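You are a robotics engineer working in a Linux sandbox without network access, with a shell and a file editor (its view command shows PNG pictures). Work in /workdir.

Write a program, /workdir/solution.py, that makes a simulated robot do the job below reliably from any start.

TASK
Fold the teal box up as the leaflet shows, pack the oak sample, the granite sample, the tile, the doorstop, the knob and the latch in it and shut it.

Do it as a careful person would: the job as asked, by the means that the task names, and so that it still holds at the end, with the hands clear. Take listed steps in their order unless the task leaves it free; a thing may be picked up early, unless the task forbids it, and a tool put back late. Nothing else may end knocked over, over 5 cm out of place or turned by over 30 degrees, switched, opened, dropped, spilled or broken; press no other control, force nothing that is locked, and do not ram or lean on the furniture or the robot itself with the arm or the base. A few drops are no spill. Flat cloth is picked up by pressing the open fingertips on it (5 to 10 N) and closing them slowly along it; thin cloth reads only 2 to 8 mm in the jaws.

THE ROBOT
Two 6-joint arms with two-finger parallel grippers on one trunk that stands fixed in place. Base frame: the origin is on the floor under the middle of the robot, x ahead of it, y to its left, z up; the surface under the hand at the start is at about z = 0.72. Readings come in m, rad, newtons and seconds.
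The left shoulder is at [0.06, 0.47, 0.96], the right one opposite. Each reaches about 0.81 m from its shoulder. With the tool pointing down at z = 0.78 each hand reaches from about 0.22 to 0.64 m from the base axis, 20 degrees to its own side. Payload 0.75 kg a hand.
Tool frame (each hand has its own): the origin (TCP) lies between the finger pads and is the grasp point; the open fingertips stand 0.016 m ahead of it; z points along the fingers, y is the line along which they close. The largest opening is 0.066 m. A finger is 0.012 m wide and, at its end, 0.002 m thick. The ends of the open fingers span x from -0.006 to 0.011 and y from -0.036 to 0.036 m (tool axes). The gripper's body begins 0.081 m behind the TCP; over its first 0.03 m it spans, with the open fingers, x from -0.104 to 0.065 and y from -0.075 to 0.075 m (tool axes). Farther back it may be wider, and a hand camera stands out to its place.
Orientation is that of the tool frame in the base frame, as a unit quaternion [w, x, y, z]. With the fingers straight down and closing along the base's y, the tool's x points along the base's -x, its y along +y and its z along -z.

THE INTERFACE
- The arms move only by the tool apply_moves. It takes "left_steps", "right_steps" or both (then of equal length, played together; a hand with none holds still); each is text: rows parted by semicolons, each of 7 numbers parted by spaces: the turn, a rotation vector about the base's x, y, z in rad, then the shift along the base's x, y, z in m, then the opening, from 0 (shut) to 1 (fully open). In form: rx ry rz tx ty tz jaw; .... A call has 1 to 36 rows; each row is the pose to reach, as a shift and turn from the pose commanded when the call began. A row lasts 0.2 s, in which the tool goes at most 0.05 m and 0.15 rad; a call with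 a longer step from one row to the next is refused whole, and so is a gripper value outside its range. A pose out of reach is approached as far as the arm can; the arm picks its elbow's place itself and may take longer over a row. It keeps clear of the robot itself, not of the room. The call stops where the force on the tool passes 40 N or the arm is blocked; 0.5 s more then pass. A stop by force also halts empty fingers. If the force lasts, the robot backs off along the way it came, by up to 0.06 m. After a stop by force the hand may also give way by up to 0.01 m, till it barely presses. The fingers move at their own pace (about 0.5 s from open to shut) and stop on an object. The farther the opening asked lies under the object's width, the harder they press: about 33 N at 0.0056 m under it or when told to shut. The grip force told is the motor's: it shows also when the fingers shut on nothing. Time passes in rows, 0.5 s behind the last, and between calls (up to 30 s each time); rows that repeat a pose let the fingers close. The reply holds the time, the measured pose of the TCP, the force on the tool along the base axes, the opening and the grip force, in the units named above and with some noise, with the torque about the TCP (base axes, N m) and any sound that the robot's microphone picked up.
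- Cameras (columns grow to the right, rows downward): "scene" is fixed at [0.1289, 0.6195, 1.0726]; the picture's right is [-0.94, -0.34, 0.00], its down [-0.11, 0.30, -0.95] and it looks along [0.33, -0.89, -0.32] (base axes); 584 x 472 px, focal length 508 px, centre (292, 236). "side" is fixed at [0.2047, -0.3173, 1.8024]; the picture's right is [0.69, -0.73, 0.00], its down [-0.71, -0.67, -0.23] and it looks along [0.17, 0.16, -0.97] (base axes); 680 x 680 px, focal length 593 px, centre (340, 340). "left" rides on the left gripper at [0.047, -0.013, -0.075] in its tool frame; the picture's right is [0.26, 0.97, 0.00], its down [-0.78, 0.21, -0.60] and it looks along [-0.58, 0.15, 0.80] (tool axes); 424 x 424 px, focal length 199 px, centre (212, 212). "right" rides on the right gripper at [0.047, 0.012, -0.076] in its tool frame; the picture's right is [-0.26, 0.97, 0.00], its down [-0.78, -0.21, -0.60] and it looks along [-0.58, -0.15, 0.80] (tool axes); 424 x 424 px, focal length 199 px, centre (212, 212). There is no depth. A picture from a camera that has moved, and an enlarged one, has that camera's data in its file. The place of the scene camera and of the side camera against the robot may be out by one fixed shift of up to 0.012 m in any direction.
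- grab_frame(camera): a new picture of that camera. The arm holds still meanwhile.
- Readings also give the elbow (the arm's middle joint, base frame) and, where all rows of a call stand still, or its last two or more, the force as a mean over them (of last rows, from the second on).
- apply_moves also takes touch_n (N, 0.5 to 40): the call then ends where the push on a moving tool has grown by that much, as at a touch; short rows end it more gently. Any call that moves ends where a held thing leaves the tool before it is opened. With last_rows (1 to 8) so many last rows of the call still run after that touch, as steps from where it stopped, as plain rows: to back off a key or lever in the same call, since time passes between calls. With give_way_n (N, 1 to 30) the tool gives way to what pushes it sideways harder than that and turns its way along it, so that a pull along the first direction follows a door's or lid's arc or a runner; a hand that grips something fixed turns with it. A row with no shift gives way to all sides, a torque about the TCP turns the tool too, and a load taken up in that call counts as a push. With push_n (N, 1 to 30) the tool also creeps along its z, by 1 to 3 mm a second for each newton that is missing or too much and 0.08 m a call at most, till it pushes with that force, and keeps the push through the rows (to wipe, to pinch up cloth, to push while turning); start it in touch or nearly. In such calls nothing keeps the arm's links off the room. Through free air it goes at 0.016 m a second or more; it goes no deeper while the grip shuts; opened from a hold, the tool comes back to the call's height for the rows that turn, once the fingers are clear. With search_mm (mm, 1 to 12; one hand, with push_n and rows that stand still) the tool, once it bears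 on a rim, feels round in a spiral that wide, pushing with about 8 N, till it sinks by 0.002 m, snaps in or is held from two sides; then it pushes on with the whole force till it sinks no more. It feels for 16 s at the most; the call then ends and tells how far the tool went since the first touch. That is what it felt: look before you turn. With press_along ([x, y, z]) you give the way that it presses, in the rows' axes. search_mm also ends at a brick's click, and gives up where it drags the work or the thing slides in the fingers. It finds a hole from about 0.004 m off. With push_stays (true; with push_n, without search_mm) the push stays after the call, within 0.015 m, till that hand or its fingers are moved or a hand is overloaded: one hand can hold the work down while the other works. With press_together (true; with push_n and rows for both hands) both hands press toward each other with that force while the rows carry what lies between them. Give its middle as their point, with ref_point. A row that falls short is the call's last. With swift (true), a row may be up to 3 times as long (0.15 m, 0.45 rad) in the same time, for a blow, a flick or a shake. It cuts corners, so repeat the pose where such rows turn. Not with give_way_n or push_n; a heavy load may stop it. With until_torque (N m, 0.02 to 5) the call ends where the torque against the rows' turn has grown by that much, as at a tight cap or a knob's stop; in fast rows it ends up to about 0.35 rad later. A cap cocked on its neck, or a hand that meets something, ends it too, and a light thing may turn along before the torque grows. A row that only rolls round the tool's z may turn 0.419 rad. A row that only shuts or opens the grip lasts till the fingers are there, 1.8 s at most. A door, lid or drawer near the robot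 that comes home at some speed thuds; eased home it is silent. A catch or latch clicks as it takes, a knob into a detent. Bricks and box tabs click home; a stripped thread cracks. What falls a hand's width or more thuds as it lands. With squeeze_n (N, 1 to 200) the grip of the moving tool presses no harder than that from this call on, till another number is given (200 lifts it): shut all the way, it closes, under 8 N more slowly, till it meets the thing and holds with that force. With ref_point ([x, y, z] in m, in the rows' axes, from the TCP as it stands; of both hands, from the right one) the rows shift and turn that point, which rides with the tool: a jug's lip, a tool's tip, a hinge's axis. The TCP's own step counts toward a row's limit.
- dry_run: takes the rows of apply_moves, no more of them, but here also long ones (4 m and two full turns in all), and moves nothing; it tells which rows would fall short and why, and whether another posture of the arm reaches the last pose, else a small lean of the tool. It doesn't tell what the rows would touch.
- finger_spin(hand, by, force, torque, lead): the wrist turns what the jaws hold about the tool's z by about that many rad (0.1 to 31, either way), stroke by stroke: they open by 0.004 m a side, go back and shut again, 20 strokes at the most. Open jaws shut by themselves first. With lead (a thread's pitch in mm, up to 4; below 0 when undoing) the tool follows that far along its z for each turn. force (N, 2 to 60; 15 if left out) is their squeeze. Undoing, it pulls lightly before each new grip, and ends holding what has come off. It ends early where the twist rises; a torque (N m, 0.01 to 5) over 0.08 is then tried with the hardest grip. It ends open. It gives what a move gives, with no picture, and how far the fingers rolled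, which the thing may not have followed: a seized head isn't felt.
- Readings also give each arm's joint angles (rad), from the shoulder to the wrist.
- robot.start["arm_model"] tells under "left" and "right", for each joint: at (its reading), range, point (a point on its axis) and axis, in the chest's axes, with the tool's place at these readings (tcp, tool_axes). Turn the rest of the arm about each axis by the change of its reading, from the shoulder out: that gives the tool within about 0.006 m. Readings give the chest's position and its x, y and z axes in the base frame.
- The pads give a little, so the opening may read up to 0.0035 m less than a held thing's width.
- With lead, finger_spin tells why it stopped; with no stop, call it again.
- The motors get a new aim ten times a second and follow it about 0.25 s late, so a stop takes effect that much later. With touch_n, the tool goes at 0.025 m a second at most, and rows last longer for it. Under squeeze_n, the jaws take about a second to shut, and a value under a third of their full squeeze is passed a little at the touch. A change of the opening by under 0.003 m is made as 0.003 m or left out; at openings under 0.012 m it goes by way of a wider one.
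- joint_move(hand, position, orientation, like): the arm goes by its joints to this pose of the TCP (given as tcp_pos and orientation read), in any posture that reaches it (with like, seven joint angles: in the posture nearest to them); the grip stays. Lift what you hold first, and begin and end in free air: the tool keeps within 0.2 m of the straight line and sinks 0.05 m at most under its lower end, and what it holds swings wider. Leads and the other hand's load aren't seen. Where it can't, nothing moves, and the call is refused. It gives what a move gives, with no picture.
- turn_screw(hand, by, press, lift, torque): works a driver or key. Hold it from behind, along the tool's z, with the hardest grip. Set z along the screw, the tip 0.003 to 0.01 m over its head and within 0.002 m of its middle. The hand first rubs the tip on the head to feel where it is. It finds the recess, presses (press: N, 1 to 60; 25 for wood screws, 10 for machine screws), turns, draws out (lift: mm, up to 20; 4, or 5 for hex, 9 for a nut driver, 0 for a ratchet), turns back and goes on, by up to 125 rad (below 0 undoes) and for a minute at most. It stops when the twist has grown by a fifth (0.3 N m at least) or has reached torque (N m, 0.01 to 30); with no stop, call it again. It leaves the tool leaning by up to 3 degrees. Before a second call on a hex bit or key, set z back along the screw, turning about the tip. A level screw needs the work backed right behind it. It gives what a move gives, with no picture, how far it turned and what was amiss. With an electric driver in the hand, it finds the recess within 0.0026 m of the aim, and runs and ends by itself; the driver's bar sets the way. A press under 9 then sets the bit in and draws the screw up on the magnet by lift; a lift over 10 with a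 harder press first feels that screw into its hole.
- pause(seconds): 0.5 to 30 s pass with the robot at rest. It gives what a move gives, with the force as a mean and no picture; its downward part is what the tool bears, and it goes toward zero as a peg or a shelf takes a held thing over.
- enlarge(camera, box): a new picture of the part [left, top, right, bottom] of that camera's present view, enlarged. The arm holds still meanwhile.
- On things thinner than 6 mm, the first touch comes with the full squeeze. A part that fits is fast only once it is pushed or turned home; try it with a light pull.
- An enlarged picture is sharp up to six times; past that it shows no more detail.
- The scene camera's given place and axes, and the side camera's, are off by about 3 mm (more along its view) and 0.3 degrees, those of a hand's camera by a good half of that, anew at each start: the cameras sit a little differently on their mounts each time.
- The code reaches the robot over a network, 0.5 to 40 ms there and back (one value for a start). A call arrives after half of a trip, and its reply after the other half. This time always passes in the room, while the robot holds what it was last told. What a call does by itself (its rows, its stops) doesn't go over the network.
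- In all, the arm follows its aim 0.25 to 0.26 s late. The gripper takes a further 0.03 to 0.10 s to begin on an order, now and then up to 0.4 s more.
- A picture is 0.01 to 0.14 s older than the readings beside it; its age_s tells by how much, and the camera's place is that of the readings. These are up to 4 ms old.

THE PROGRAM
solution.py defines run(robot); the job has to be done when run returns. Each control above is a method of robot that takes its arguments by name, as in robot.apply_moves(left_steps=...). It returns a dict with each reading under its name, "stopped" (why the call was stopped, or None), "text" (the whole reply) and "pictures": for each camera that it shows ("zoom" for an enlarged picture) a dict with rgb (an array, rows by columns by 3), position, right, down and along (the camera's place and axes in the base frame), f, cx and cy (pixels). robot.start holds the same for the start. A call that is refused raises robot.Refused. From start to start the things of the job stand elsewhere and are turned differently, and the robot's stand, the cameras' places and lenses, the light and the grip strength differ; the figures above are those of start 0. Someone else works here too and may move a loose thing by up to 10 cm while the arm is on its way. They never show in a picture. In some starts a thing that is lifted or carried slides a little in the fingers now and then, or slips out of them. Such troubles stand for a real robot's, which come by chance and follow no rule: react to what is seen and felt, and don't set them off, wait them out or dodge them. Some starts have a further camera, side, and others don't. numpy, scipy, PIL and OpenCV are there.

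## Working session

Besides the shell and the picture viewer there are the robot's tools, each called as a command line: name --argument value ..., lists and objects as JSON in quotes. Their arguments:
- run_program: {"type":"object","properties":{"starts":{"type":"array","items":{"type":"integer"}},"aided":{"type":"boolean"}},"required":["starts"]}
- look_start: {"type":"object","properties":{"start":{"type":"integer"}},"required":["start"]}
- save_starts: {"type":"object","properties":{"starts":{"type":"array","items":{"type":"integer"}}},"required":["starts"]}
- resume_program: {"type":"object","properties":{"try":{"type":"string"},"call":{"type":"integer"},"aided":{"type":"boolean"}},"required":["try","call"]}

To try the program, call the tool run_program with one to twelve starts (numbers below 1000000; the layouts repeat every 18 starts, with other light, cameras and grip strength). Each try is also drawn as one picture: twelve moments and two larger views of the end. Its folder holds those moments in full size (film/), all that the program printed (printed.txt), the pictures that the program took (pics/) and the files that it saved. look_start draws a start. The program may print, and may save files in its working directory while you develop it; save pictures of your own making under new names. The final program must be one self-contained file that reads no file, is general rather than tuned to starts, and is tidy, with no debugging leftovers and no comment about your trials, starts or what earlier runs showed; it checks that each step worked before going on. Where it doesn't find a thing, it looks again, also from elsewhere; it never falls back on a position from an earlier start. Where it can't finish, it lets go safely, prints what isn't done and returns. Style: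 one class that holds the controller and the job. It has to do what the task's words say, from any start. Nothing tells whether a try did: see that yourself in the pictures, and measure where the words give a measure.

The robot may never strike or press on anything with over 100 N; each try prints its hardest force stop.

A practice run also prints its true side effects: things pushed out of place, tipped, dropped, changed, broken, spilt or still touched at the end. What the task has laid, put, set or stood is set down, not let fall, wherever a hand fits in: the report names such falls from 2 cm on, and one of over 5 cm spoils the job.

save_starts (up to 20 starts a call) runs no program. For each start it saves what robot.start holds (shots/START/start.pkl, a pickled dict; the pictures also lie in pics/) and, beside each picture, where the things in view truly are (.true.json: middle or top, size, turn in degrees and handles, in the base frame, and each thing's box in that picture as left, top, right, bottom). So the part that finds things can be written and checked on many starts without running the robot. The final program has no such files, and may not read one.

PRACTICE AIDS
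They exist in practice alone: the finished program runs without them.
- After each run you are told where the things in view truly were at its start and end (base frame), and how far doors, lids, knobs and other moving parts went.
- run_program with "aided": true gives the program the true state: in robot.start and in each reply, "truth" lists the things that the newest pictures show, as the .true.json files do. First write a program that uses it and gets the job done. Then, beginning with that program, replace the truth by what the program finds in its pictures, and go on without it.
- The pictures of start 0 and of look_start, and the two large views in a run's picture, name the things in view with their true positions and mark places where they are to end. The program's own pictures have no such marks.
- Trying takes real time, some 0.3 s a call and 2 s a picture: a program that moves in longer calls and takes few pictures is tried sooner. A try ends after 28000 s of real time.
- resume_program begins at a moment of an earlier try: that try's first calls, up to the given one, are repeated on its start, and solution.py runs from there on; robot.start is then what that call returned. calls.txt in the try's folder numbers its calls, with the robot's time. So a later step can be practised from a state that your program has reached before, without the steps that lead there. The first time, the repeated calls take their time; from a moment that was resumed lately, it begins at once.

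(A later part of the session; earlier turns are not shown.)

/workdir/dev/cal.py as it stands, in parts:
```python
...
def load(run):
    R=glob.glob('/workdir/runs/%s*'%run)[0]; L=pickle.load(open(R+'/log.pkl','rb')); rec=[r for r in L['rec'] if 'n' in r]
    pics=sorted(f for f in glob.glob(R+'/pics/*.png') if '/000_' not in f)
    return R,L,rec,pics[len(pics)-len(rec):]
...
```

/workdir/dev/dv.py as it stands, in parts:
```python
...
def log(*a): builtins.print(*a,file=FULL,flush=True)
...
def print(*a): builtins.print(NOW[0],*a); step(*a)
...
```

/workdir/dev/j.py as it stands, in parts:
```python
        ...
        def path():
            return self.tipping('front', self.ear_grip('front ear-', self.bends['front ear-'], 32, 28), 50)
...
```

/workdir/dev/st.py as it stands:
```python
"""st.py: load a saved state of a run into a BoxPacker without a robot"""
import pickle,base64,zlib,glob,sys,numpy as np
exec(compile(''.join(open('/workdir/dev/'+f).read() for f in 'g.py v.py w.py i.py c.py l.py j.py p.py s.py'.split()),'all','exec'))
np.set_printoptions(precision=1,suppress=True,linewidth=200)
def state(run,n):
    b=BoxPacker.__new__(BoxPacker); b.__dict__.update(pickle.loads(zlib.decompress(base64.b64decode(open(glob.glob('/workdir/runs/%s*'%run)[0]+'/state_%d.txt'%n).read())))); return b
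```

run_program --starts '[143,144,145,146,147,148,149,150]' --aided true

```text
start 143: the program ran to its end; ended at 1488 s after 773 calls; force stops 0; side effects: none; picture: runs/099_start143/film.png
truly, at the start (base frame, m): teal box middle [0.519, -0.284, 0.721], turned 178.0 degrees; oak sample middle [0.415, -0.026, 0.729], turned 165.0 degrees; teal box inside top [0.519, -0.285, 0.723], turned 178.0 degrees; granite sample middle [0.42, 0.156, 0.729], turned -56.0 degrees; tile middle [0.591, 0.223, 0.729], turned 135.0 degrees; doorstop middle [0.422, 0.051, 0.731], turned 51.0 degrees; knob middle [0.64, 0.118, 0.731], turned 144.0 degrees; latch middle [0.532, 0.133, 0.73], turned -165.0 degrees; teal box right front ear middle [0.403, -0.151, 0.721], turned to -0.0 degrees (shut 90.0, open 0.0); teal box right side middle [0.398, -0.279, 0.721], turned to 0.0 degrees (shut 90.0, open 0.0); teal box front wall middle [0.524, -0.157, 0.721], turned to 0.0 degrees (shut 90.0, open 0.0); teal box wall top middle [0.525, -0.13, 0.721], turned to 0.0 degrees (shut 90.0, open 0.0); teal box inner wall middle [0.526, -0.102, 0.721], turned to 0.0 degrees (shut 90.0, open 0.0); teal box right back ear middle [0.393, -0.404, 0.722], turned to 0.0 degrees (shut 90.0, open 0.0); teal box left front ear middle [0.645, -0.161, 0.722], turned to 0.0 degrees (shut 90.0, open 0.0); teal box back wall middle [0.514, -0.41, 0.721], turned to -0.0 degrees (shut 90.0, open 0.0)
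truly, at the end (base frame, m): teal box middle [0.404, -0.158, 0.721], turned -178.0 degrees; oak sample middle [0.356, -0.212, 0.732], turned 92.0 degrees; teal box inside top [0.404, -0.16, 0.723], turned -178.0 degrees; granite sample middle [0.452, -0.113, 0.732], turned -87.0 degrees; tile middle [0.348, -0.113, 0.732], turned 94.0 degrees; doorstop middle [0.456, -0.207, 0.734], turned 155.0 degrees; knob middle [0.454, -0.17, 0.734], turned 96.0 degrees; latch middle [0.405, -0.163, 0.733], turned 92.0 degrees; teal box right back ear middle [0.338, -0.259, 0.746], turned to 89.4 degrees (shut 90.0, open 0.0); teal box back wall middle [0.407, -0.261, 0.746], turned to 87.4 degrees (shut 90.0, open 0.0); teal box left back ear middle [0.476, -0.255, 0.746], turned to 89.4 degrees (shut 90.0, open 0.0); teal box lid middle [0.404, -0.166, 0.771], turned to 92.4 degrees (shut 90.0, open 0.0); teal box right lid wing middle [0.312, -0.165, 0.751], turned to 90.0 degrees (shut 90.0, open 0.0); teal box right side middle [0.307, -0.162, 0.746], turned to 89.5 degrees (shut 90.0, open 0.0); teal box left lid wing middle [0.496, -0.159, 0.751], turned to 88.7 degrees (shut 90.0, open 0.0); teal box left side middle [0.5, -0.155, 0.746], turned to 89.5 degrees (shut 90.0, open 0.0)
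truly, parts that move: teal box right front ear turns from 90 (shut) to 0 (open) degrees: -0 at the start, -5.4 to 157.4 on the way, 89.6 at the end; teal box right side turns from 90 (shut) to 0 (open) degrees: 0 at the start, -0.1 to 138 on the way, 89.5 at the end; teal box front wall turns from 90 (shut) to 0 (open) degrees: 0 at the start, 0 to 90.5 on the way, 89.4 at the end; teal box wall top turns from 90 (shut) to 0 (open) degrees: 0 at the start, -0.1 to 97.7 on the way, 85.9 at the end; teal box inner wall turns from 90 (shut) to 0 (open) degrees: 0 at the start, 0 to 108.8 on the way, 93.3 at the end; teal box right back ear turns from 90 (shut) to 0 (open) degrees: 0 at the start, -5.4 to 157.9 on the way, 89.4 at the end; teal box left front ear turns from 90 (shut) to 0 (open) degrees: 0 at the start, -6.8 to 158.4 on the way, 89.6 at the end; teal box back wall turns from 90 (shut) to 0 (open) degrees: -0 at the start, -1 to 87.4 on the way, 87.4 at the end
337 curl rim did not work: the box is not where it was
727 The box is folded, packed and shut.
727 END calls 773 t 1488 cpu 102 {'oak ': '-50 -52 12', 'gran': '50 43 12', 'tile': '-54 47 12', 'door': '50 -51 14', 'knob': '50 -14 14', 'latc': '1 -5 13'} front 89 back 87 lid 92 tuck 87 w+ 89 w- 90

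start 144: the program ran to its end; ended at 1460 s after 738 calls; force stops 0; side effects: none; picture: runs/099_start144/film.png
truly, at the start (base frame, m): teal box middle [0.379, -0.295, 0.721], turned 168.0 degrees; oak sample middle [0.353, 0.124, 0.729], turned -48.0 degrees; teal box inside top [0.378, -0.296, 0.723], turned 168.0 degrees; granite sample middle [0.447, 0.144, 0.729], turned -120.0 degrees; tile middle [0.473, 0.002, 0.729], turned -15.0 degrees; doorstop middle [0.322, -0.051, 0.731], turned 122.0 degrees; knob middle [0.556, -0.05, 0.731], turned 93.0 degrees; latch middle [0.618, 0.115, 0.73], turned -141.0 degrees; teal box right front ear middle [0.287, -0.145, 0.721], turned to -0.0 degrees (shut 90.0, open 0.0); teal box front wall middle [0.405, -0.171, 0.721], turned to -0.0 degrees (shut 90.0, open 0.0); teal box wall top middle [0.411, -0.144, 0.721], turned to -0.0 degrees (shut 90.0, open 0.0); teal box inner wall middle [0.417, -0.117, 0.721], turned to 0.0 degrees (shut 90.0, open 0.0); teal box right side middle [0.26, -0.269, 0.721], turned to 0.0 degrees (shut 90.0, open 0.0); teal box left front ear middle [0.524, -0.196, 0.721], turned to -0.0 degrees (shut 90.0, open 0.0); teal box right back ear middle [0.234, -0.392, 0.721], turned to 0.0 degrees (shut 90.0, open 0.0); teal box left side middle [0.497, -0.32, 0.721], turned to 0.0 degrees (shut 90.0, open 0.0)
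truly, at the end (base frame, m): teal box middle [0.376, -0.103, 0.721], turned -165.0 degrees; oak sample middle [0.341, -0.167, 0.732], turned -76.0 degrees; teal box inside top [0.376, -0.105, 0.723], turned -165.0 degrees; granite sample middle [0.316, -0.074, 0.732], turned 106.0 degrees; tile middle [0.412, -0.049, 0.732], turned 106.0 degrees; doorstop middle [0.437, -0.141, 0.734], turned -62.0 degrees; knob middle [0.427, -0.103, 0.734], turned 149.0 degrees; latch middle [0.38, -0.115, 0.733], turned 105.0 degrees; teal box right back ear middle [0.335, -0.216, 0.746], turned to 89.4 degrees (shut 90.0, open 0.0); teal box back wall middle [0.403, -0.202, 0.746], turned to 87.3 degrees (shut 90.0, open 0.0); teal box right lid wing middle [0.288, -0.131, 0.753], turned to 88.8 degrees (shut 90.0, open 0.0); teal box left back ear middle [0.469, -0.18, 0.746], turned to 89.4 degrees (shut 90.0, open 0.0); teal box right side middle [0.283, -0.128, 0.746], turned to 89.4 degrees (shut 90.0, open 0.0); teal box lid middle [0.378, -0.11, 0.772], turned to 91.9 degrees (shut 90.0, open 0.0)
truly, parts that move: teal box right front ear turns from 90 (shut) to 0 (open) degrees: -0 at the start, -7.3 to 158 on the way, 89.6 at the end; teal box front wall turns from 90 (shut) to 0 (open) degrees: -0 at the start, -1.6 to 90.5 on the way, 89.4 at the end; teal box wall top turns from 90 (shut) to 0 (open) degrees: -0 at the start, -0.1 to 100.1 on the way, 88.3 at the end; teal box inner wall turns from 90 (shut) to 0 (open) degrees: 0 at the start, 0 to 108.9 on the way, 90.8 at the end; teal box right side turns from 90 (shut) to 0 (open) degrees: 0 at the start, -0.6 to 139 on the way, 89.4 at the end; teal box left front ear turns from 90 (shut) to 0 (open) degrees: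 -0 at the start, -7.4 to 158.4 on the way, 89.6 at the end; teal box right back ear turns from 90 (shut) to 0 (open) degrees: 0 at the start, -6.8 to 158.4 on the way, 89.4 at the end; teal box left side turns from 90 (shut) to 0 (open) degrees: 0 at the start, -0.6 to 139.1 on the way, 89 at the end
441 pack did not work: the left hand holds 0.0 mm
577 pack did not work: the latch is not where it was
695 The box is folded, packed and shut.
695 END calls 738 t 1460 cpu 103 {'oak ': '-50 -53 12', 'gran': '-50 44 12', 'tile': '49 43 12', 'door': '49 -52 14', 'knob': '49 -13 14', 'latc': '1 -13 13'} front 89 back 87 lid 92 tuck 88 w+ 90 w- 89

start 145: the program ran to its end; ended at 1658 s after 875 calls; force stops 0; side effects: none; picture: runs/099_start145/film.png
truly, at the start (base frame, m): teal box middle [0.466, -0.304, 0.721], turned 163.0 degrees; oak sample middle [0.311, -0.078, 0.729], turned 119.0 degrees; teal box inside top [0.465, -0.305, 0.723], turned 163.0 degrees; granite sample middle [0.558, 0.08, 0.729], turned 3.0 degrees; tile middle [0.412, 0.08, 0.729], turned -104.0 degrees; doorstop middle [0.423, -0.055, 0.731], turned -2.0 degrees; knob middle [0.254, 0.062, 0.731], turned -50.0 degrees; latch middle [0.524, -0.024, 0.73], turned 71.0 degrees; teal box right side middle [0.35, -0.268, 0.721], turned to 0.0 degrees (shut 90.0, open 0.0); teal box right back ear middle [0.313, -0.388, 0.721], turned to 0.0 degrees (shut 90.0, open 0.0); teal box back wall middle [0.429, -0.424, 0.721], turned to -0.0 degrees (shut 90.0, open 0.0); teal box right front ear middle [0.388, -0.146, 0.721], turned to -0.0 degrees (shut 90.0, open 0.0); teal box front wall middle [0.503, -0.183, 0.721], turned to -0.0 degrees (shut 90.0, open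 0.0); teal box wall top middle [0.511, -0.156, 0.721], turned to -0.0 degrees (shut 90.0, open 0.0); teal box left side middle [0.582, -0.339, 0.721], turned to 0.0 degrees (shut 90.0, open 0.0); teal box inner wall middle [0.519, -0.13, 0.721], turned to 0.0 degrees (shut 90.0, open 0.0)
truly, at the end (base frame, m): teal box middle [0.356, -0.086, 0.721], turned -155.0 degrees; oak sample middle [0.292, -0.068, 0.732], turned -66.0 degrees; teal box inside top [0.357, -0.088, 0.723], turned -155.0 degrees; granite sample middle [0.334, -0.156, 0.732], turned -65.0 degrees; tile middle [0.384, -0.028, 0.732], turned 116.0 degrees; doorstop middle [0.429, -0.118, 0.734], turned 45.0 degrees; knob middle [0.407, -0.078, 0.734], turned -24.0 degrees; latch middle [0.361, -0.098, 0.733], turned 115.0 degrees; teal box right back ear middle [0.335, -0.205, 0.746], turned to 89.6 degrees (shut 90.0, open 0.0); teal box back wall middle [0.399, -0.179, 0.746], turned to 89.7 degrees (shut 90.0, open 0.0); teal box right lid wing middle [0.273, -0.128, 0.748], turned to 88.8 degrees (shut 90.0, open 0.0); teal box right side middle [0.268, -0.127, 0.746], turned to 89.4 degrees (shut 90.0, open 0.0); teal box lid middle [0.358, -0.091, 0.767], turned to 92.3 degrees (shut 90.0, open 0.0); teal box left back ear middle [0.46, -0.146, 0.746], turned to 89.6 degrees (shut 90.0, open 0.0)
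truly, parts that move: teal box right side turns from 90 (shut) to 0 (open) degrees: 0 at the start, -0.6 to 139.3 on the way, 89.4 at the end; teal box right back ear turns from 90 (shut) to 0 (open) degrees: 0 at the start, -8.7 to 152.1 on the way, 89.6 at the end; teal box back wall turns from 90 (shut) to 0 (open) degrees: -0 at the start, -1 to 89.7 on the way, 89.7 at the end; teal box right front ear turns from 90 (shut) to 0 (open) degrees: -0 at the start, -7 to 150.2 on the way, 89.6 at the end; teal box front wall turns from 90 (shut) to 0 (open) degrees: -0 at the start, -1.4 to 90.5 on the way, 89.4 at the end; teal box wall top turns from 90 (shut) to 0 (open) degrees: -0 at the start, -0.2 to 104.8 on the way, 89.7 at the end; teal box left side turns from 90 (shut) to 0 (open) degrees: 0 at the start, -0.3 to 138.8 on the way, 89.2 at the end; teal box inner wall turns from 90 (shut) to 0 (open) degrees: 0 at the start, 0 to 108.7 on the way, 89.5 at the end
158 turn ears did not work: the box is not where it was
336 roll in did not work: the box is not where it was
677 pack did not work: the granite sample is not where it was
693 pack did not work: the granite sample is not where it was
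708 pack did not work: the left hand met something on its way
829 The box is folded, packed and shut.
829 END calls 875 t 1658 cpu 125 {'oak ': '-50 43 12', 'gran': '-50 -54 12', 'tile': '50 41 12', 'door': '53 -60 14', 'knob': '50 -14 14', 'latc': '-1 -13 13'} front 89 back 90 lid 92 tuck 88 w+ 89 w- 89

start 146: the program ran to its end; ended at 1615 s after 841 calls; force stops 0; side effects: none; picture: runs/099_start146/film.png
truly, at the start (base frame, m): teal box middle [0.329, -0.356, 0.721], turned 142.0 degrees; oak sample middle [0.418, 0.023, 0.729], turned -2.0 degrees; teal box inside top [0.328, -0.357, 0.723], turned 142.0 degrees; granite sample middle [0.293, 0.13, 0.729], turned 3.0 degrees; tile middle [0.504, -0.048, 0.729], turned -86.0 degrees; doorstop middle [0.263, 0.044, 0.731], turned -35.0 degrees; knob middle [0.416, 0.11, 0.731], turned 92.0 degrees; latch middle [0.314, -0.068, 0.73], turned 143.0 degrees; sample box leaflet middle [0.654, -0.369, 0.853], turned -87.0 degrees; teal box left front ear middle [0.502, -0.328, 0.721], turned to -0.0 degrees (shut 90.0, open 0.0); teal box left side middle [0.425, -0.43, 0.721], turned to 0.0 degrees (shut 90.0, open 0.0); teal box front wall middle [0.406, -0.256, 0.721], turned to -0.0 degrees (shut 90.0, open 0.0); teal box wall top middle [0.423, -0.233, 0.721], turned to -0.0 degrees (shut 90.0, open 0.0); teal box inner wall middle [0.439, -0.212, 0.721], turned to 0.0 degrees (shut 90.0, open 0.0); teal box left back ear middle [0.348, -0.529, 0.721], turned to 0.0 degrees (shut 90.0, open 0.0); teal box right front ear middle [0.31, -0.181, 0.721], turned to -0.0 degrees (shut 90.0, open 0.0)
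truly, at the end (base frame, m): teal box middle [0.348, -0.175, 0.721], turned -172.0 degrees; oak sample middle [0.391, -0.126, 0.732], turned 99.0 degrees; teal box inside top [0.349, -0.176, 0.723], turned -172.0 degrees; granite sample middle [0.291, -0.14, 0.732], turned 97.0 degrees; tile middle [0.306, -0.239, 0.732], turned -82.0 degrees; doorstop middle [0.411, -0.227, 0.734], turned 113.0 degrees; knob middle [0.399, -0.18, 0.734], turned 170.0 degrees; latch middle [0.35, -0.193, 0.733], turned -83.0 degrees; teal box right back ear middle [0.293, -0.282, 0.746], turned to 89.4 degrees (shut 90.0, open 0.0); teal box back wall middle [0.362, -0.277, 0.746], turned to 87.3 degrees (shut 90.0, open 0.0); teal box left back ear middle [0.43, -0.263, 0.746], turned to 89.4 degrees (shut 90.0, open 0.0); teal box lid middle [0.349, -0.182, 0.772], turned to 91.8 degrees (shut 90.0, open 0.0); teal box right lid wing middle [0.257, -0.191, 0.753], turned to 88.6 degrees (shut 90.0, open 0.0); teal box right side middle [0.253, -0.188, 0.746], turned to 89.4 degrees (shut 90.0, open 0.0); teal box left lid wing middle [0.441, -0.166, 0.753], turned to 88.2 degrees (shut 90.0, open 0.0); teal box left side middle [0.444, -0.162, 0.746], turned to 89.4 degrees (shut 90.0, open 0.0)
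truly, parts that move: teal box left front ear turns from 90 (shut) to 0 (open) degrees: -0 at the start, -5.9 to 158.1 on the way, 89.6 at the end; teal box left side turns from 90 (shut) to 0 (open) degrees: 0 at the start, -0.1 to 138.4 on the way, 89.4 at the end; teal box front wall turns from 90 (shut) to 0 (open) degrees: -0 at the start, -4.9 to 91 on the way, 89.4 at the end; teal box wall top turns from 90 (shut) to 0 (open) degrees: -0 at the start, -0.1 to 97.3 on the way, 89.9 at the end; teal box inner wall turns from 90 (shut) to 0 (open) degrees: 0 at the start, -2.5 to 109.1 on the way, 89.2 at the end; teal box left back ear turns from 90 (shut) to 0 (open) degrees: 0 at the start, -6.4 to 160.2 on the way, 89.4 at the end; teal box right front ear turns from 90 (shut) to 0 (open) degrees: -0 at the start, -6.1 to 157.1 on the way, 89.6 at the end; teal box right side turns from 90 (shut) to 0 (open) degrees: 0 at the start, -0.1 to 138.6 on the way, 89.4 at the end
167 turn ears did not work: the left hand holds 0.0 mm
813 The box is folded, packed and shut.
813 END calls 841 t 1615 cpu 115 {'oak ': '49 43 12', 'gran': '-52 43 12', 'tile': '-50 -58 12', 'door': '55 -60 14', 'knob': '50 -12 14', 'latc': '-1 -18 13'} front 89 back 87 lid 92 tuck 88 w+ 88 w- 89

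start 147: the program ran to its end; ended at 1335 s after 672 calls; force stops 0; side effects: none; picture: runs/099_start147/film.png
truly, at the start (base frame, m): teal box middle [0.367, -0.092, 0.721], turned -158.0 degrees; oak sample middle [0.277, 0.293, 0.729], turned 31.0 degrees; teal box inside top [0.368, -0.094, 0.723], turned -158.0 degrees; granite sample middle [0.437, 0.395, 0.729], turned -49.0 degrees; tile middle [0.593, 0.185, 0.729], turned 82.0 degrees; doorstop middle [0.347, 0.387, 0.731], turned 165.0 degrees; knob middle [0.327, 0.209, 0.731], turned -171.0 degrees; latch middle [0.418, 0.268, 0.73], turned 136.0 degrees; teal box front wall middle [0.319, 0.024, 0.721], turned to -0.0 degrees (shut 90.0, open 0.0); teal box wall top middle [0.308, 0.05, 0.721], turned to -0.0 degrees (shut 90.0, open 0.0); teal box left side middle [0.479, -0.046, 0.721], turned to 0.0 degrees (shut 90.0, open 0.0); teal box inner wall middle [0.298, 0.076, 0.721], turned to 0.0 degrees (shut 90.0, open 0.0); teal box right side middle [0.255, -0.138, 0.721], turned to 0.0 degrees (shut 90.0, open 0.0); teal box left front ear middle [0.43, 0.072, 0.721], turned to -0.0 degrees (shut 90.0, open 0.0); teal box right front ear middle [0.207, -0.021, 0.721], turned to -0.0 degrees (shut 90.0, open 0.0); teal box back wall middle [0.415, -0.209, 0.721], turned to -0.0 degrees (shut 90.0, open 0.0)
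truly, at the end (base frame, m): teal box middle [0.352, -0.08, 0.721], turned -155.0 degrees; oak sample middle [0.33, -0.149, 0.732], turned 116.0 degrees; teal box inside top [0.352, -0.081, 0.723], turned -155.0 degrees; granite sample middle [0.29, -0.064, 0.732], turned -65.0 degrees; tile middle [0.376, -0.019, 0.732], turned 116.0 degrees; doorstop middle [0.425, -0.113, 0.734], turned -70.0 degrees; knob middle [0.399, -0.065, 0.734], turned -25.0 degrees; latch middle [0.353, -0.08, 0.733], turned -63.0 degrees; teal box right back ear middle [0.331, -0.198, 0.746], turned to 89.7 degrees (shut 90.0, open 0.0); teal box back wall middle [0.395, -0.171, 0.746], turned to 90.2 degrees (shut 90.0, open 0.0); teal box right lid wing middle [0.27, -0.121, 0.748], turned to 90.9 degrees (shut 90.0, open 0.0); teal box right side middle [0.264, -0.121, 0.746], turned to 89.4 degrees (shut 90.0, open 0.0); teal box left back ear middle [0.456, -0.139, 0.746], turned to 89.7 degrees (shut 90.0, open 0.0); teal box lid middle [0.354, -0.084, 0.767], turned to 91.8 degrees (shut 90.0, open 0.0)
truly, parts that move: teal box front wall turns from 90 (shut) to 0 (open) degrees: -0 at the start, -2.2 to 90.5 on the way, 89.4 at the end; teal box wall top turns from 90 (shut) to 0 (open) degrees: -0 at the start, -0.1 to 103 on the way, 90.1 at the end; teal box left side turns from 90 (shut) to 0 (open) degrees: 0 at the start, 0 to 139.3 on the way, 89.2 at the end; teal box inner wall turns from 90 (shut) to 0 (open) degrees: 0 at the start, 0 to 108.7 on the way, 89.1 at the end; teal box right side turns from 90 (shut) to 0 (open) degrees: 0 at the start, -1 to 138.9 on the way, 89.4 at the end; teal box left front ear turns from 90 (shut) to 0 (open) degrees: -0 at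 the start, -8.2 to 158 on the way, 89.6 at the end; teal box right front ear turns from 90 (shut) to 0 (open) degrees: -0 at the start, -6.7 to 158.8 on the way, 89.6 at the end; teal box back wall turns from 90 (shut) to 0 (open) degrees: -0 at the start, -0.6 to 90.2 on the way, 90.2 at the end
627 The box is folded, packed and shut.
627 END calls 672 t 1335 cpu 87 {'oak ': '-49 -53 12', 'gran': '-49 41 12', 'tile': '48 45 12', 'door': '52 -61 14', 'knob': '49 -6 14', 'latc': '1 0 13'} front 89 back 90 lid 92 tuck 88 w+ 90 w- 91

start 148: the program ran to its end; ended at 1495 s after 773 calls; force stops 0; side effects: none; picture: runs/099_start148/film.png
truly, at the start (base frame, m): teal box middle [0.335, -0.306, 0.721], turned 160.0 degrees; oak sample middle [0.491, -0.029, 0.729], turned -56.0 degrees; teal box inside top [0.334, -0.307, 0.723], turned 160.0 degrees; granite sample middle [0.238, 0.051, 0.729], turned -150.0 degrees; tile middle [0.431, 0.187, 0.729], turned 157.0 degrees; doorstop middle [0.583, -0.035, 0.731], turned -178.0 degrees; knob middle [0.415, 0.103, 0.731], turned 134.0 degrees; latch middle [0.355, -0.017, 0.73], turned -174.0 degrees; teal box right front ear middle [0.266, -0.144, 0.721], turned to -0.0 degrees (shut 90.0, open 0.0); teal box front wall middle [0.379, -0.187, 0.721], turned to -0.0 degrees (shut 90.0, open 0.0); teal box wall top middle [0.388, -0.161, 0.721], turned to -0.0 degrees (shut 90.0, open 0.0); teal box inner wall middle [0.398, -0.135, 0.721], turned to 0.0 degrees (shut 90.0, open 0.0); teal box right side middle [0.221, -0.264, 0.721], turned to 0.0 degrees (shut 90.0, open 0.0); teal box left front ear middle [0.493, -0.228, 0.721], turned to -0.0 degrees (shut 90.0, open 0.0);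 teal box left side middle [0.449, -0.348, 0.721], turned to 0.0 degrees (shut 90.0, open 0.0); teal box right back ear middle [0.178, -0.382, 0.721], turned to 0.0 degrees (shut 90.0, open 0.0)
truly, at the end (base frame, m): teal box middle [0.353, -0.243, 0.721], turned -172.0 degrees; oak sample middle [0.312, -0.304, 0.732], turned 97.0 degrees; teal box inside top [0.353, -0.245, 0.723], turned -172.0 degrees; granite sample middle [0.396, -0.191, 0.732], turned 98.0 degrees; tile middle [0.296, -0.204, 0.732], turned 97.0 degrees; doorstop middle [0.408, -0.29, 0.734], turned 110.0 degrees; knob middle [0.408, -0.249, 0.734], turned 176.0 degrees; latch middle [0.353, -0.249, 0.733], turned -83.0 degrees; teal box right back ear middle [0.298, -0.35, 0.746], turned to 89.8 degrees (shut 90.0, open 0.0); teal box back wall middle [0.367, -0.344, 0.746], turned to 90.2 degrees (shut 90.0, open 0.0); teal box lid middle [0.353, -0.248, 0.767], turned to 91.8 degrees (shut 90.0, open 0.0); teal box left back ear middle [0.435, -0.331, 0.746], turned to 89.9 degrees (shut 90.0, open 0.0); teal box right lid wing middle [0.262, -0.258, 0.748], turned to 89.0 degrees (shut 90.0, open 0.0); teal box right side middle [0.257, -0.257, 0.746], turned to 89.4 degrees (shut 90.0, open 0.0); teal box left lid wing middle [0.445, -0.233, 0.748], turned to 87.9 degrees (shut 90.0, open 0.0); teal box left side middle [0.448, -0.23, 0.746], turned to 89.4 degrees (shut 90.0, open 0.0)
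truly, parts that move: teal box right front ear turns from 90 (shut) to 0 (open) degrees: -0 at the start, -6.9 to 156.8 on the way, 89.6 at the end; teal box front wall turns from 90 (shut) to 0 (open) degrees: -0 at the start, -0.5 to 90.6 on the way, 89.4 at the end; teal box wall top turns from 90 (shut) to 0 (open) degrees: -0 at the start, -0.1 to 104.6 on the way, 89.6 at the end; teal box inner wall turns from 90 (shut) to 0 (open) degrees: 0 at the start, 0 to 109.7 on the way, 89.6 at the end; teal box right side turns from 90 (shut) to 0 (open) degrees: 0 at the start, -0.1 to 138.9 on the way, 89.4 at the end; teal box left front ear turns from 90 (shut) to 0 (open) degrees: -0 at the start, -7.5 to 157.6 on the way, 89.6 at the end; teal box left side turns from 90 (shut) to 0 (open) degrees: 0 at the start, -0.1 to 139.6 on the way, 89.4 at the end; teal box right back ear turns from 90 (shut) to 0 (open) degrees: 0 at the start, -6.8 to 158.1 on the way, 89.8 at the end
745 The box is folded, packed and shut.
745 END calls 773 t 1495 cpu 96 {'oak ': '-49 -55 12', 'gran': '50 46 12', 'tile': '-51 47 12', 'door': '48 -54 14', 'knob': '54 -14 14', 'latc': '-1 -6 13'} front 89 back 90 lid 92 tuck 88 w+ 88 w- 89

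start 149: the program ran to its end; ended at 1386 s after 712 calls; force stops 0; side effects: none; picture: runs/099_start149/film.png
truly, at the start (base frame, m): teal box middle [0.34, -0.156, 0.721], turned -167.0 degrees; oak sample middle [0.373, 0.221, 0.729], turned -10.0 degrees; teal box inside top [0.34, -0.158, 0.723], turned -167.0 degrees; granite sample middle [0.613, 0.169, 0.729], turned 45.0 degrees; tile middle [0.476, 0.22, 0.729], turned 139.0 degrees; doorstop middle [0.562, 0.071, 0.731], turned -97.0 degrees; knob middle [0.304, 0.282, 0.731], turned -83.0 degrees; latch middle [0.423, 0.123, 0.73], turned 14.0 degrees; teal box front wall middle [0.311, -0.033, 0.721], turned to -0.0 degrees (shut 90.0, open 0.0); teal box wall top middle [0.305, -0.006, 0.721], turned to -0.0 degrees (shut 90.0, open 0.0); teal box inner wall middle [0.298, 0.02, 0.721], turned to 0.0 degrees (shut 90.0, open 0.0); teal box left front ear middle [0.429, -0.005, 0.721], turned to -0.0 degrees (shut 90.0, open 0.0); teal box left side middle [0.458, -0.129, 0.721], turned to 0.0 degrees (shut 90.0, open 0.0); teal box right front ear middle [0.193, -0.06, 0.721], turned to -0.0 degrees (shut 90.0, open 0.0); teal box right side middle [0.222, -0.184, 0.721], turned to 0.0 degrees (shut 90.0, open 0.0); teal box back wall middle [0.368, -0.279, 0.721], turned to -0.0 degrees (shut 90.0, open 0.0)
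truly, at the end (base frame, m): teal box middle [0.344, -0.105, 0.721], turned -173.0 degrees; oak sample middle [0.387, -0.057, 0.732], turned 96.0 degrees; teal box inside top [0.344, -0.106, 0.723], turned -173.0 degrees; granite sample middle [0.304, -0.17, 0.732], turned -74.0 degrees; tile middle [0.29, -0.068, 0.732], turned 97.0 degrees; doorstop middle [0.4, -0.159, 0.734], turned -70.0 degrees; knob middle [0.398, -0.109, 0.734], turned 44.0 degrees; latch middle [0.346, -0.11, 0.733], turned -83.0 degrees; teal box right back ear middle [0.287, -0.211, 0.746], turned to 89.6 degrees (shut 90.0, open 0.0); teal box back wall middle [0.356, -0.206, 0.746], turned to 89.7 degrees (shut 90.0, open 0.0); teal box left back ear middle [0.424, -0.194, 0.746], turned to 89.6 degrees (shut 90.0, open 0.0); teal box lid middle [0.344, -0.11, 0.767], turned to 92.3 degrees (shut 90.0, open 0.0); teal box right lid wing middle [0.253, -0.119, 0.748], turned to 90.0 degrees (shut 90.0, open 0.0); teal box right side middle [0.248, -0.117, 0.746], turned to 89.4 degrees (shut 90.0, open 0.0)
truly, parts that move: teal box front wall turns from 90 (shut) to 0 (open) degrees: -0 at the start, -2.8 to 90.6 on the way, 89.4 at the end; teal box wall top turns from 90 (shut) to 0 (open) degrees: -0 at the start, -0.2 to 107.3 on the way, 90.4 at the end; teal box inner wall turns from 90 (shut) to 0 (open) degrees: 0 at the start, 0 to 108.8 on the way, 88.7 at the end; teal box left front ear turns from 90 (shut) to 0 (open) degrees: -0 at the start, -7.4 to 158.5 on the way, 89.6 at the end; teal box left side turns from 90 (shut) to 0 (open) degrees: 0 at the start, -0.1 to 139.5 on the way, 89.2 at the end; teal box right front ear turns from 90 (shut) to 0 (open) degrees: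 -0 at the start, -6.6 to 158.1 on the way, 89.6 at the end; teal box right side turns from 90 (shut) to 0 (open) degrees: 0 at the start, -0.6 to 138.6 on the way, 89.4 at the end; teal box back wall turns from 90 (shut) to 0 (open) degrees: -0 at the start, -0.5 to 89.7 on the way, 89.7 at the end
666 The box is folded, packed and shut.
666 END calls 712 t 1386 cpu 98 {'oak ': '49 42 12', 'gran': '-48 -60 12', 'tile': '-49 43 12', 'door': '49 -60 14', 'knob': '53 -11 14', 'latc': '1 -5 13'} front 89 back 90 lid 92 tuck 88 w+ 89 w- 90

start 150: the program ran to its end; ended at 1307 s after 676 calls; force stops 0; side effects: none; picture: runs/099_start150/film.png
truly, at the start (base frame, m): teal box middle [0.447, -0.156, 0.721], turned -170.0 degrees; oak sample middle [0.268, 0.173, 0.729], turned -67.0 degrees; teal box inside top [0.447, -0.158, 0.723], turned -170.0 degrees; granite sample middle [0.565, 0.218, 0.729], turned -100.0 degrees; tile middle [0.437, 0.289, 0.729], turned 39.0 degrees; doorstop middle [0.36, 0.123, 0.731], turned -65.0 degrees; knob middle [0.588, 0.107, 0.731], turned -72.0 degrees; latch middle [0.464, 0.148, 0.73], turned 172.0 degrees; teal box right front ear middle [0.306, -0.051, 0.721], turned to -0.0 degrees (shut 90.0, open 0.0); teal box front wall middle [0.425, -0.032, 0.721], turned to -0.0 degrees (shut 90.0, open 0.0); teal box wall top middle [0.421, -0.004, 0.721], turned to -0.0 degrees (shut 90.0, open 0.0); teal box right side middle [0.327, -0.177, 0.721], turned to 0.0 degrees (shut 90.0, open 0.0); teal box inner wall middle [0.416, 0.023, 0.721], turned to 0.0 degrees (shut 90.0, open 0.0); teal box left front ear middle [0.544, -0.01, 0.721], turned to -0.0 degrees (shut 90.0, open 0.0); teal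 box left side middle [0.566, -0.136, 0.721], turned to 0.0 degrees (shut 90.0, open 0.0); teal box right back ear middle [0.349, -0.301, 0.721], turned to 0.0 degrees (shut 90.0, open 0.0)
truly, at the end (base frame, m): teal box middle [0.344, -0.101, 0.721], turned -173.0 degrees; oak sample middle [0.304, -0.16, 0.732], turned 96.0 degrees; teal box inside top [0.344, -0.102, 0.723], turned -173.0 degrees; granite sample middle [0.388, -0.05, 0.732], turned -83.0 degrees; tile middle [0.288, -0.062, 0.732], turned 96.0 degrees; doorstop middle [0.404, -0.151, 0.734], turned 42.0 degrees; knob middle [0.398, -0.106, 0.734], turned -44.0 degrees; latch middle [0.344, -0.108, 0.733], turned -83.0 degrees; teal box right back ear middle [0.288, -0.207, 0.746], turned to 89.8 degrees (shut 90.0, open 0.0); teal box back wall middle [0.357, -0.201, 0.746], turned to 90.3 degrees (shut 90.0, open 0.0); teal box left back ear middle [0.425, -0.19, 0.746], turned to 89.8 degrees (shut 90.0, open 0.0); teal box lid middle [0.345, -0.105, 0.767], turned to 91.7 degrees (shut 90.0, open 0.0); teal box right lid wing middle [0.253, -0.114, 0.748], turned to 89.2 degrees (shut 90.0, open 0.0); teal box right side middle [0.248, -0.113, 0.746], turned to 89.4 degrees (shut 90.0, open 0.0)
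truly, parts that move: teal box right front ear turns from 90 (shut) to 0 (open) degrees: -0 at the start, -6.3 to 157.6 on the way, 89.6 at the end; teal box front wall turns from 90 (shut) to 0 (open) degrees: -0 at the start, -0.4 to 90.5 on the way, 89.4 at the end; teal box wall top turns from 90 (shut) to 0 (open) degrees: -0 at the start, -0.2 to 103.9 on the way, 89.3 at the end; teal box right side turns from 90 (shut) to 0 (open) degrees: 0 at the start, -0.1 to 138.7 on the way, 89.4 at the end; teal box inner wall turns from 90 (shut) to 0 (open) degrees: 0 at the start, 0 to 110.7 on the way, 89.8 at the end; teal box left front ear turns from 90 (shut) to 0 (open) degrees: -0 at the start, -8.8 to 158.1 on the way, 89.6 at the end; teal box left side turns from 90 (shut) to 0 (open) degrees: 0 at the start, -0.2 to 139.5 on the way, 89.1 at the end; teal box right back ear turns from 90 (shut) to 0 (open) degrees: 0 at the start, -6.9 to 156.6 on the way, 89.8 at the end
630 The box is folded, packed and shut.
630 END calls 676 t 1307 cpu 86 {'oak ': '-47 -54 12', 'gran': '50 45 12', 'tile': '-51 46 12', 'door': '53 -57 14', 'knob': '53 -12 14', 'latc': '-1 -7 13'} front 89 back 90 lid 92 tuck 89 w+ 89 w- 89
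```

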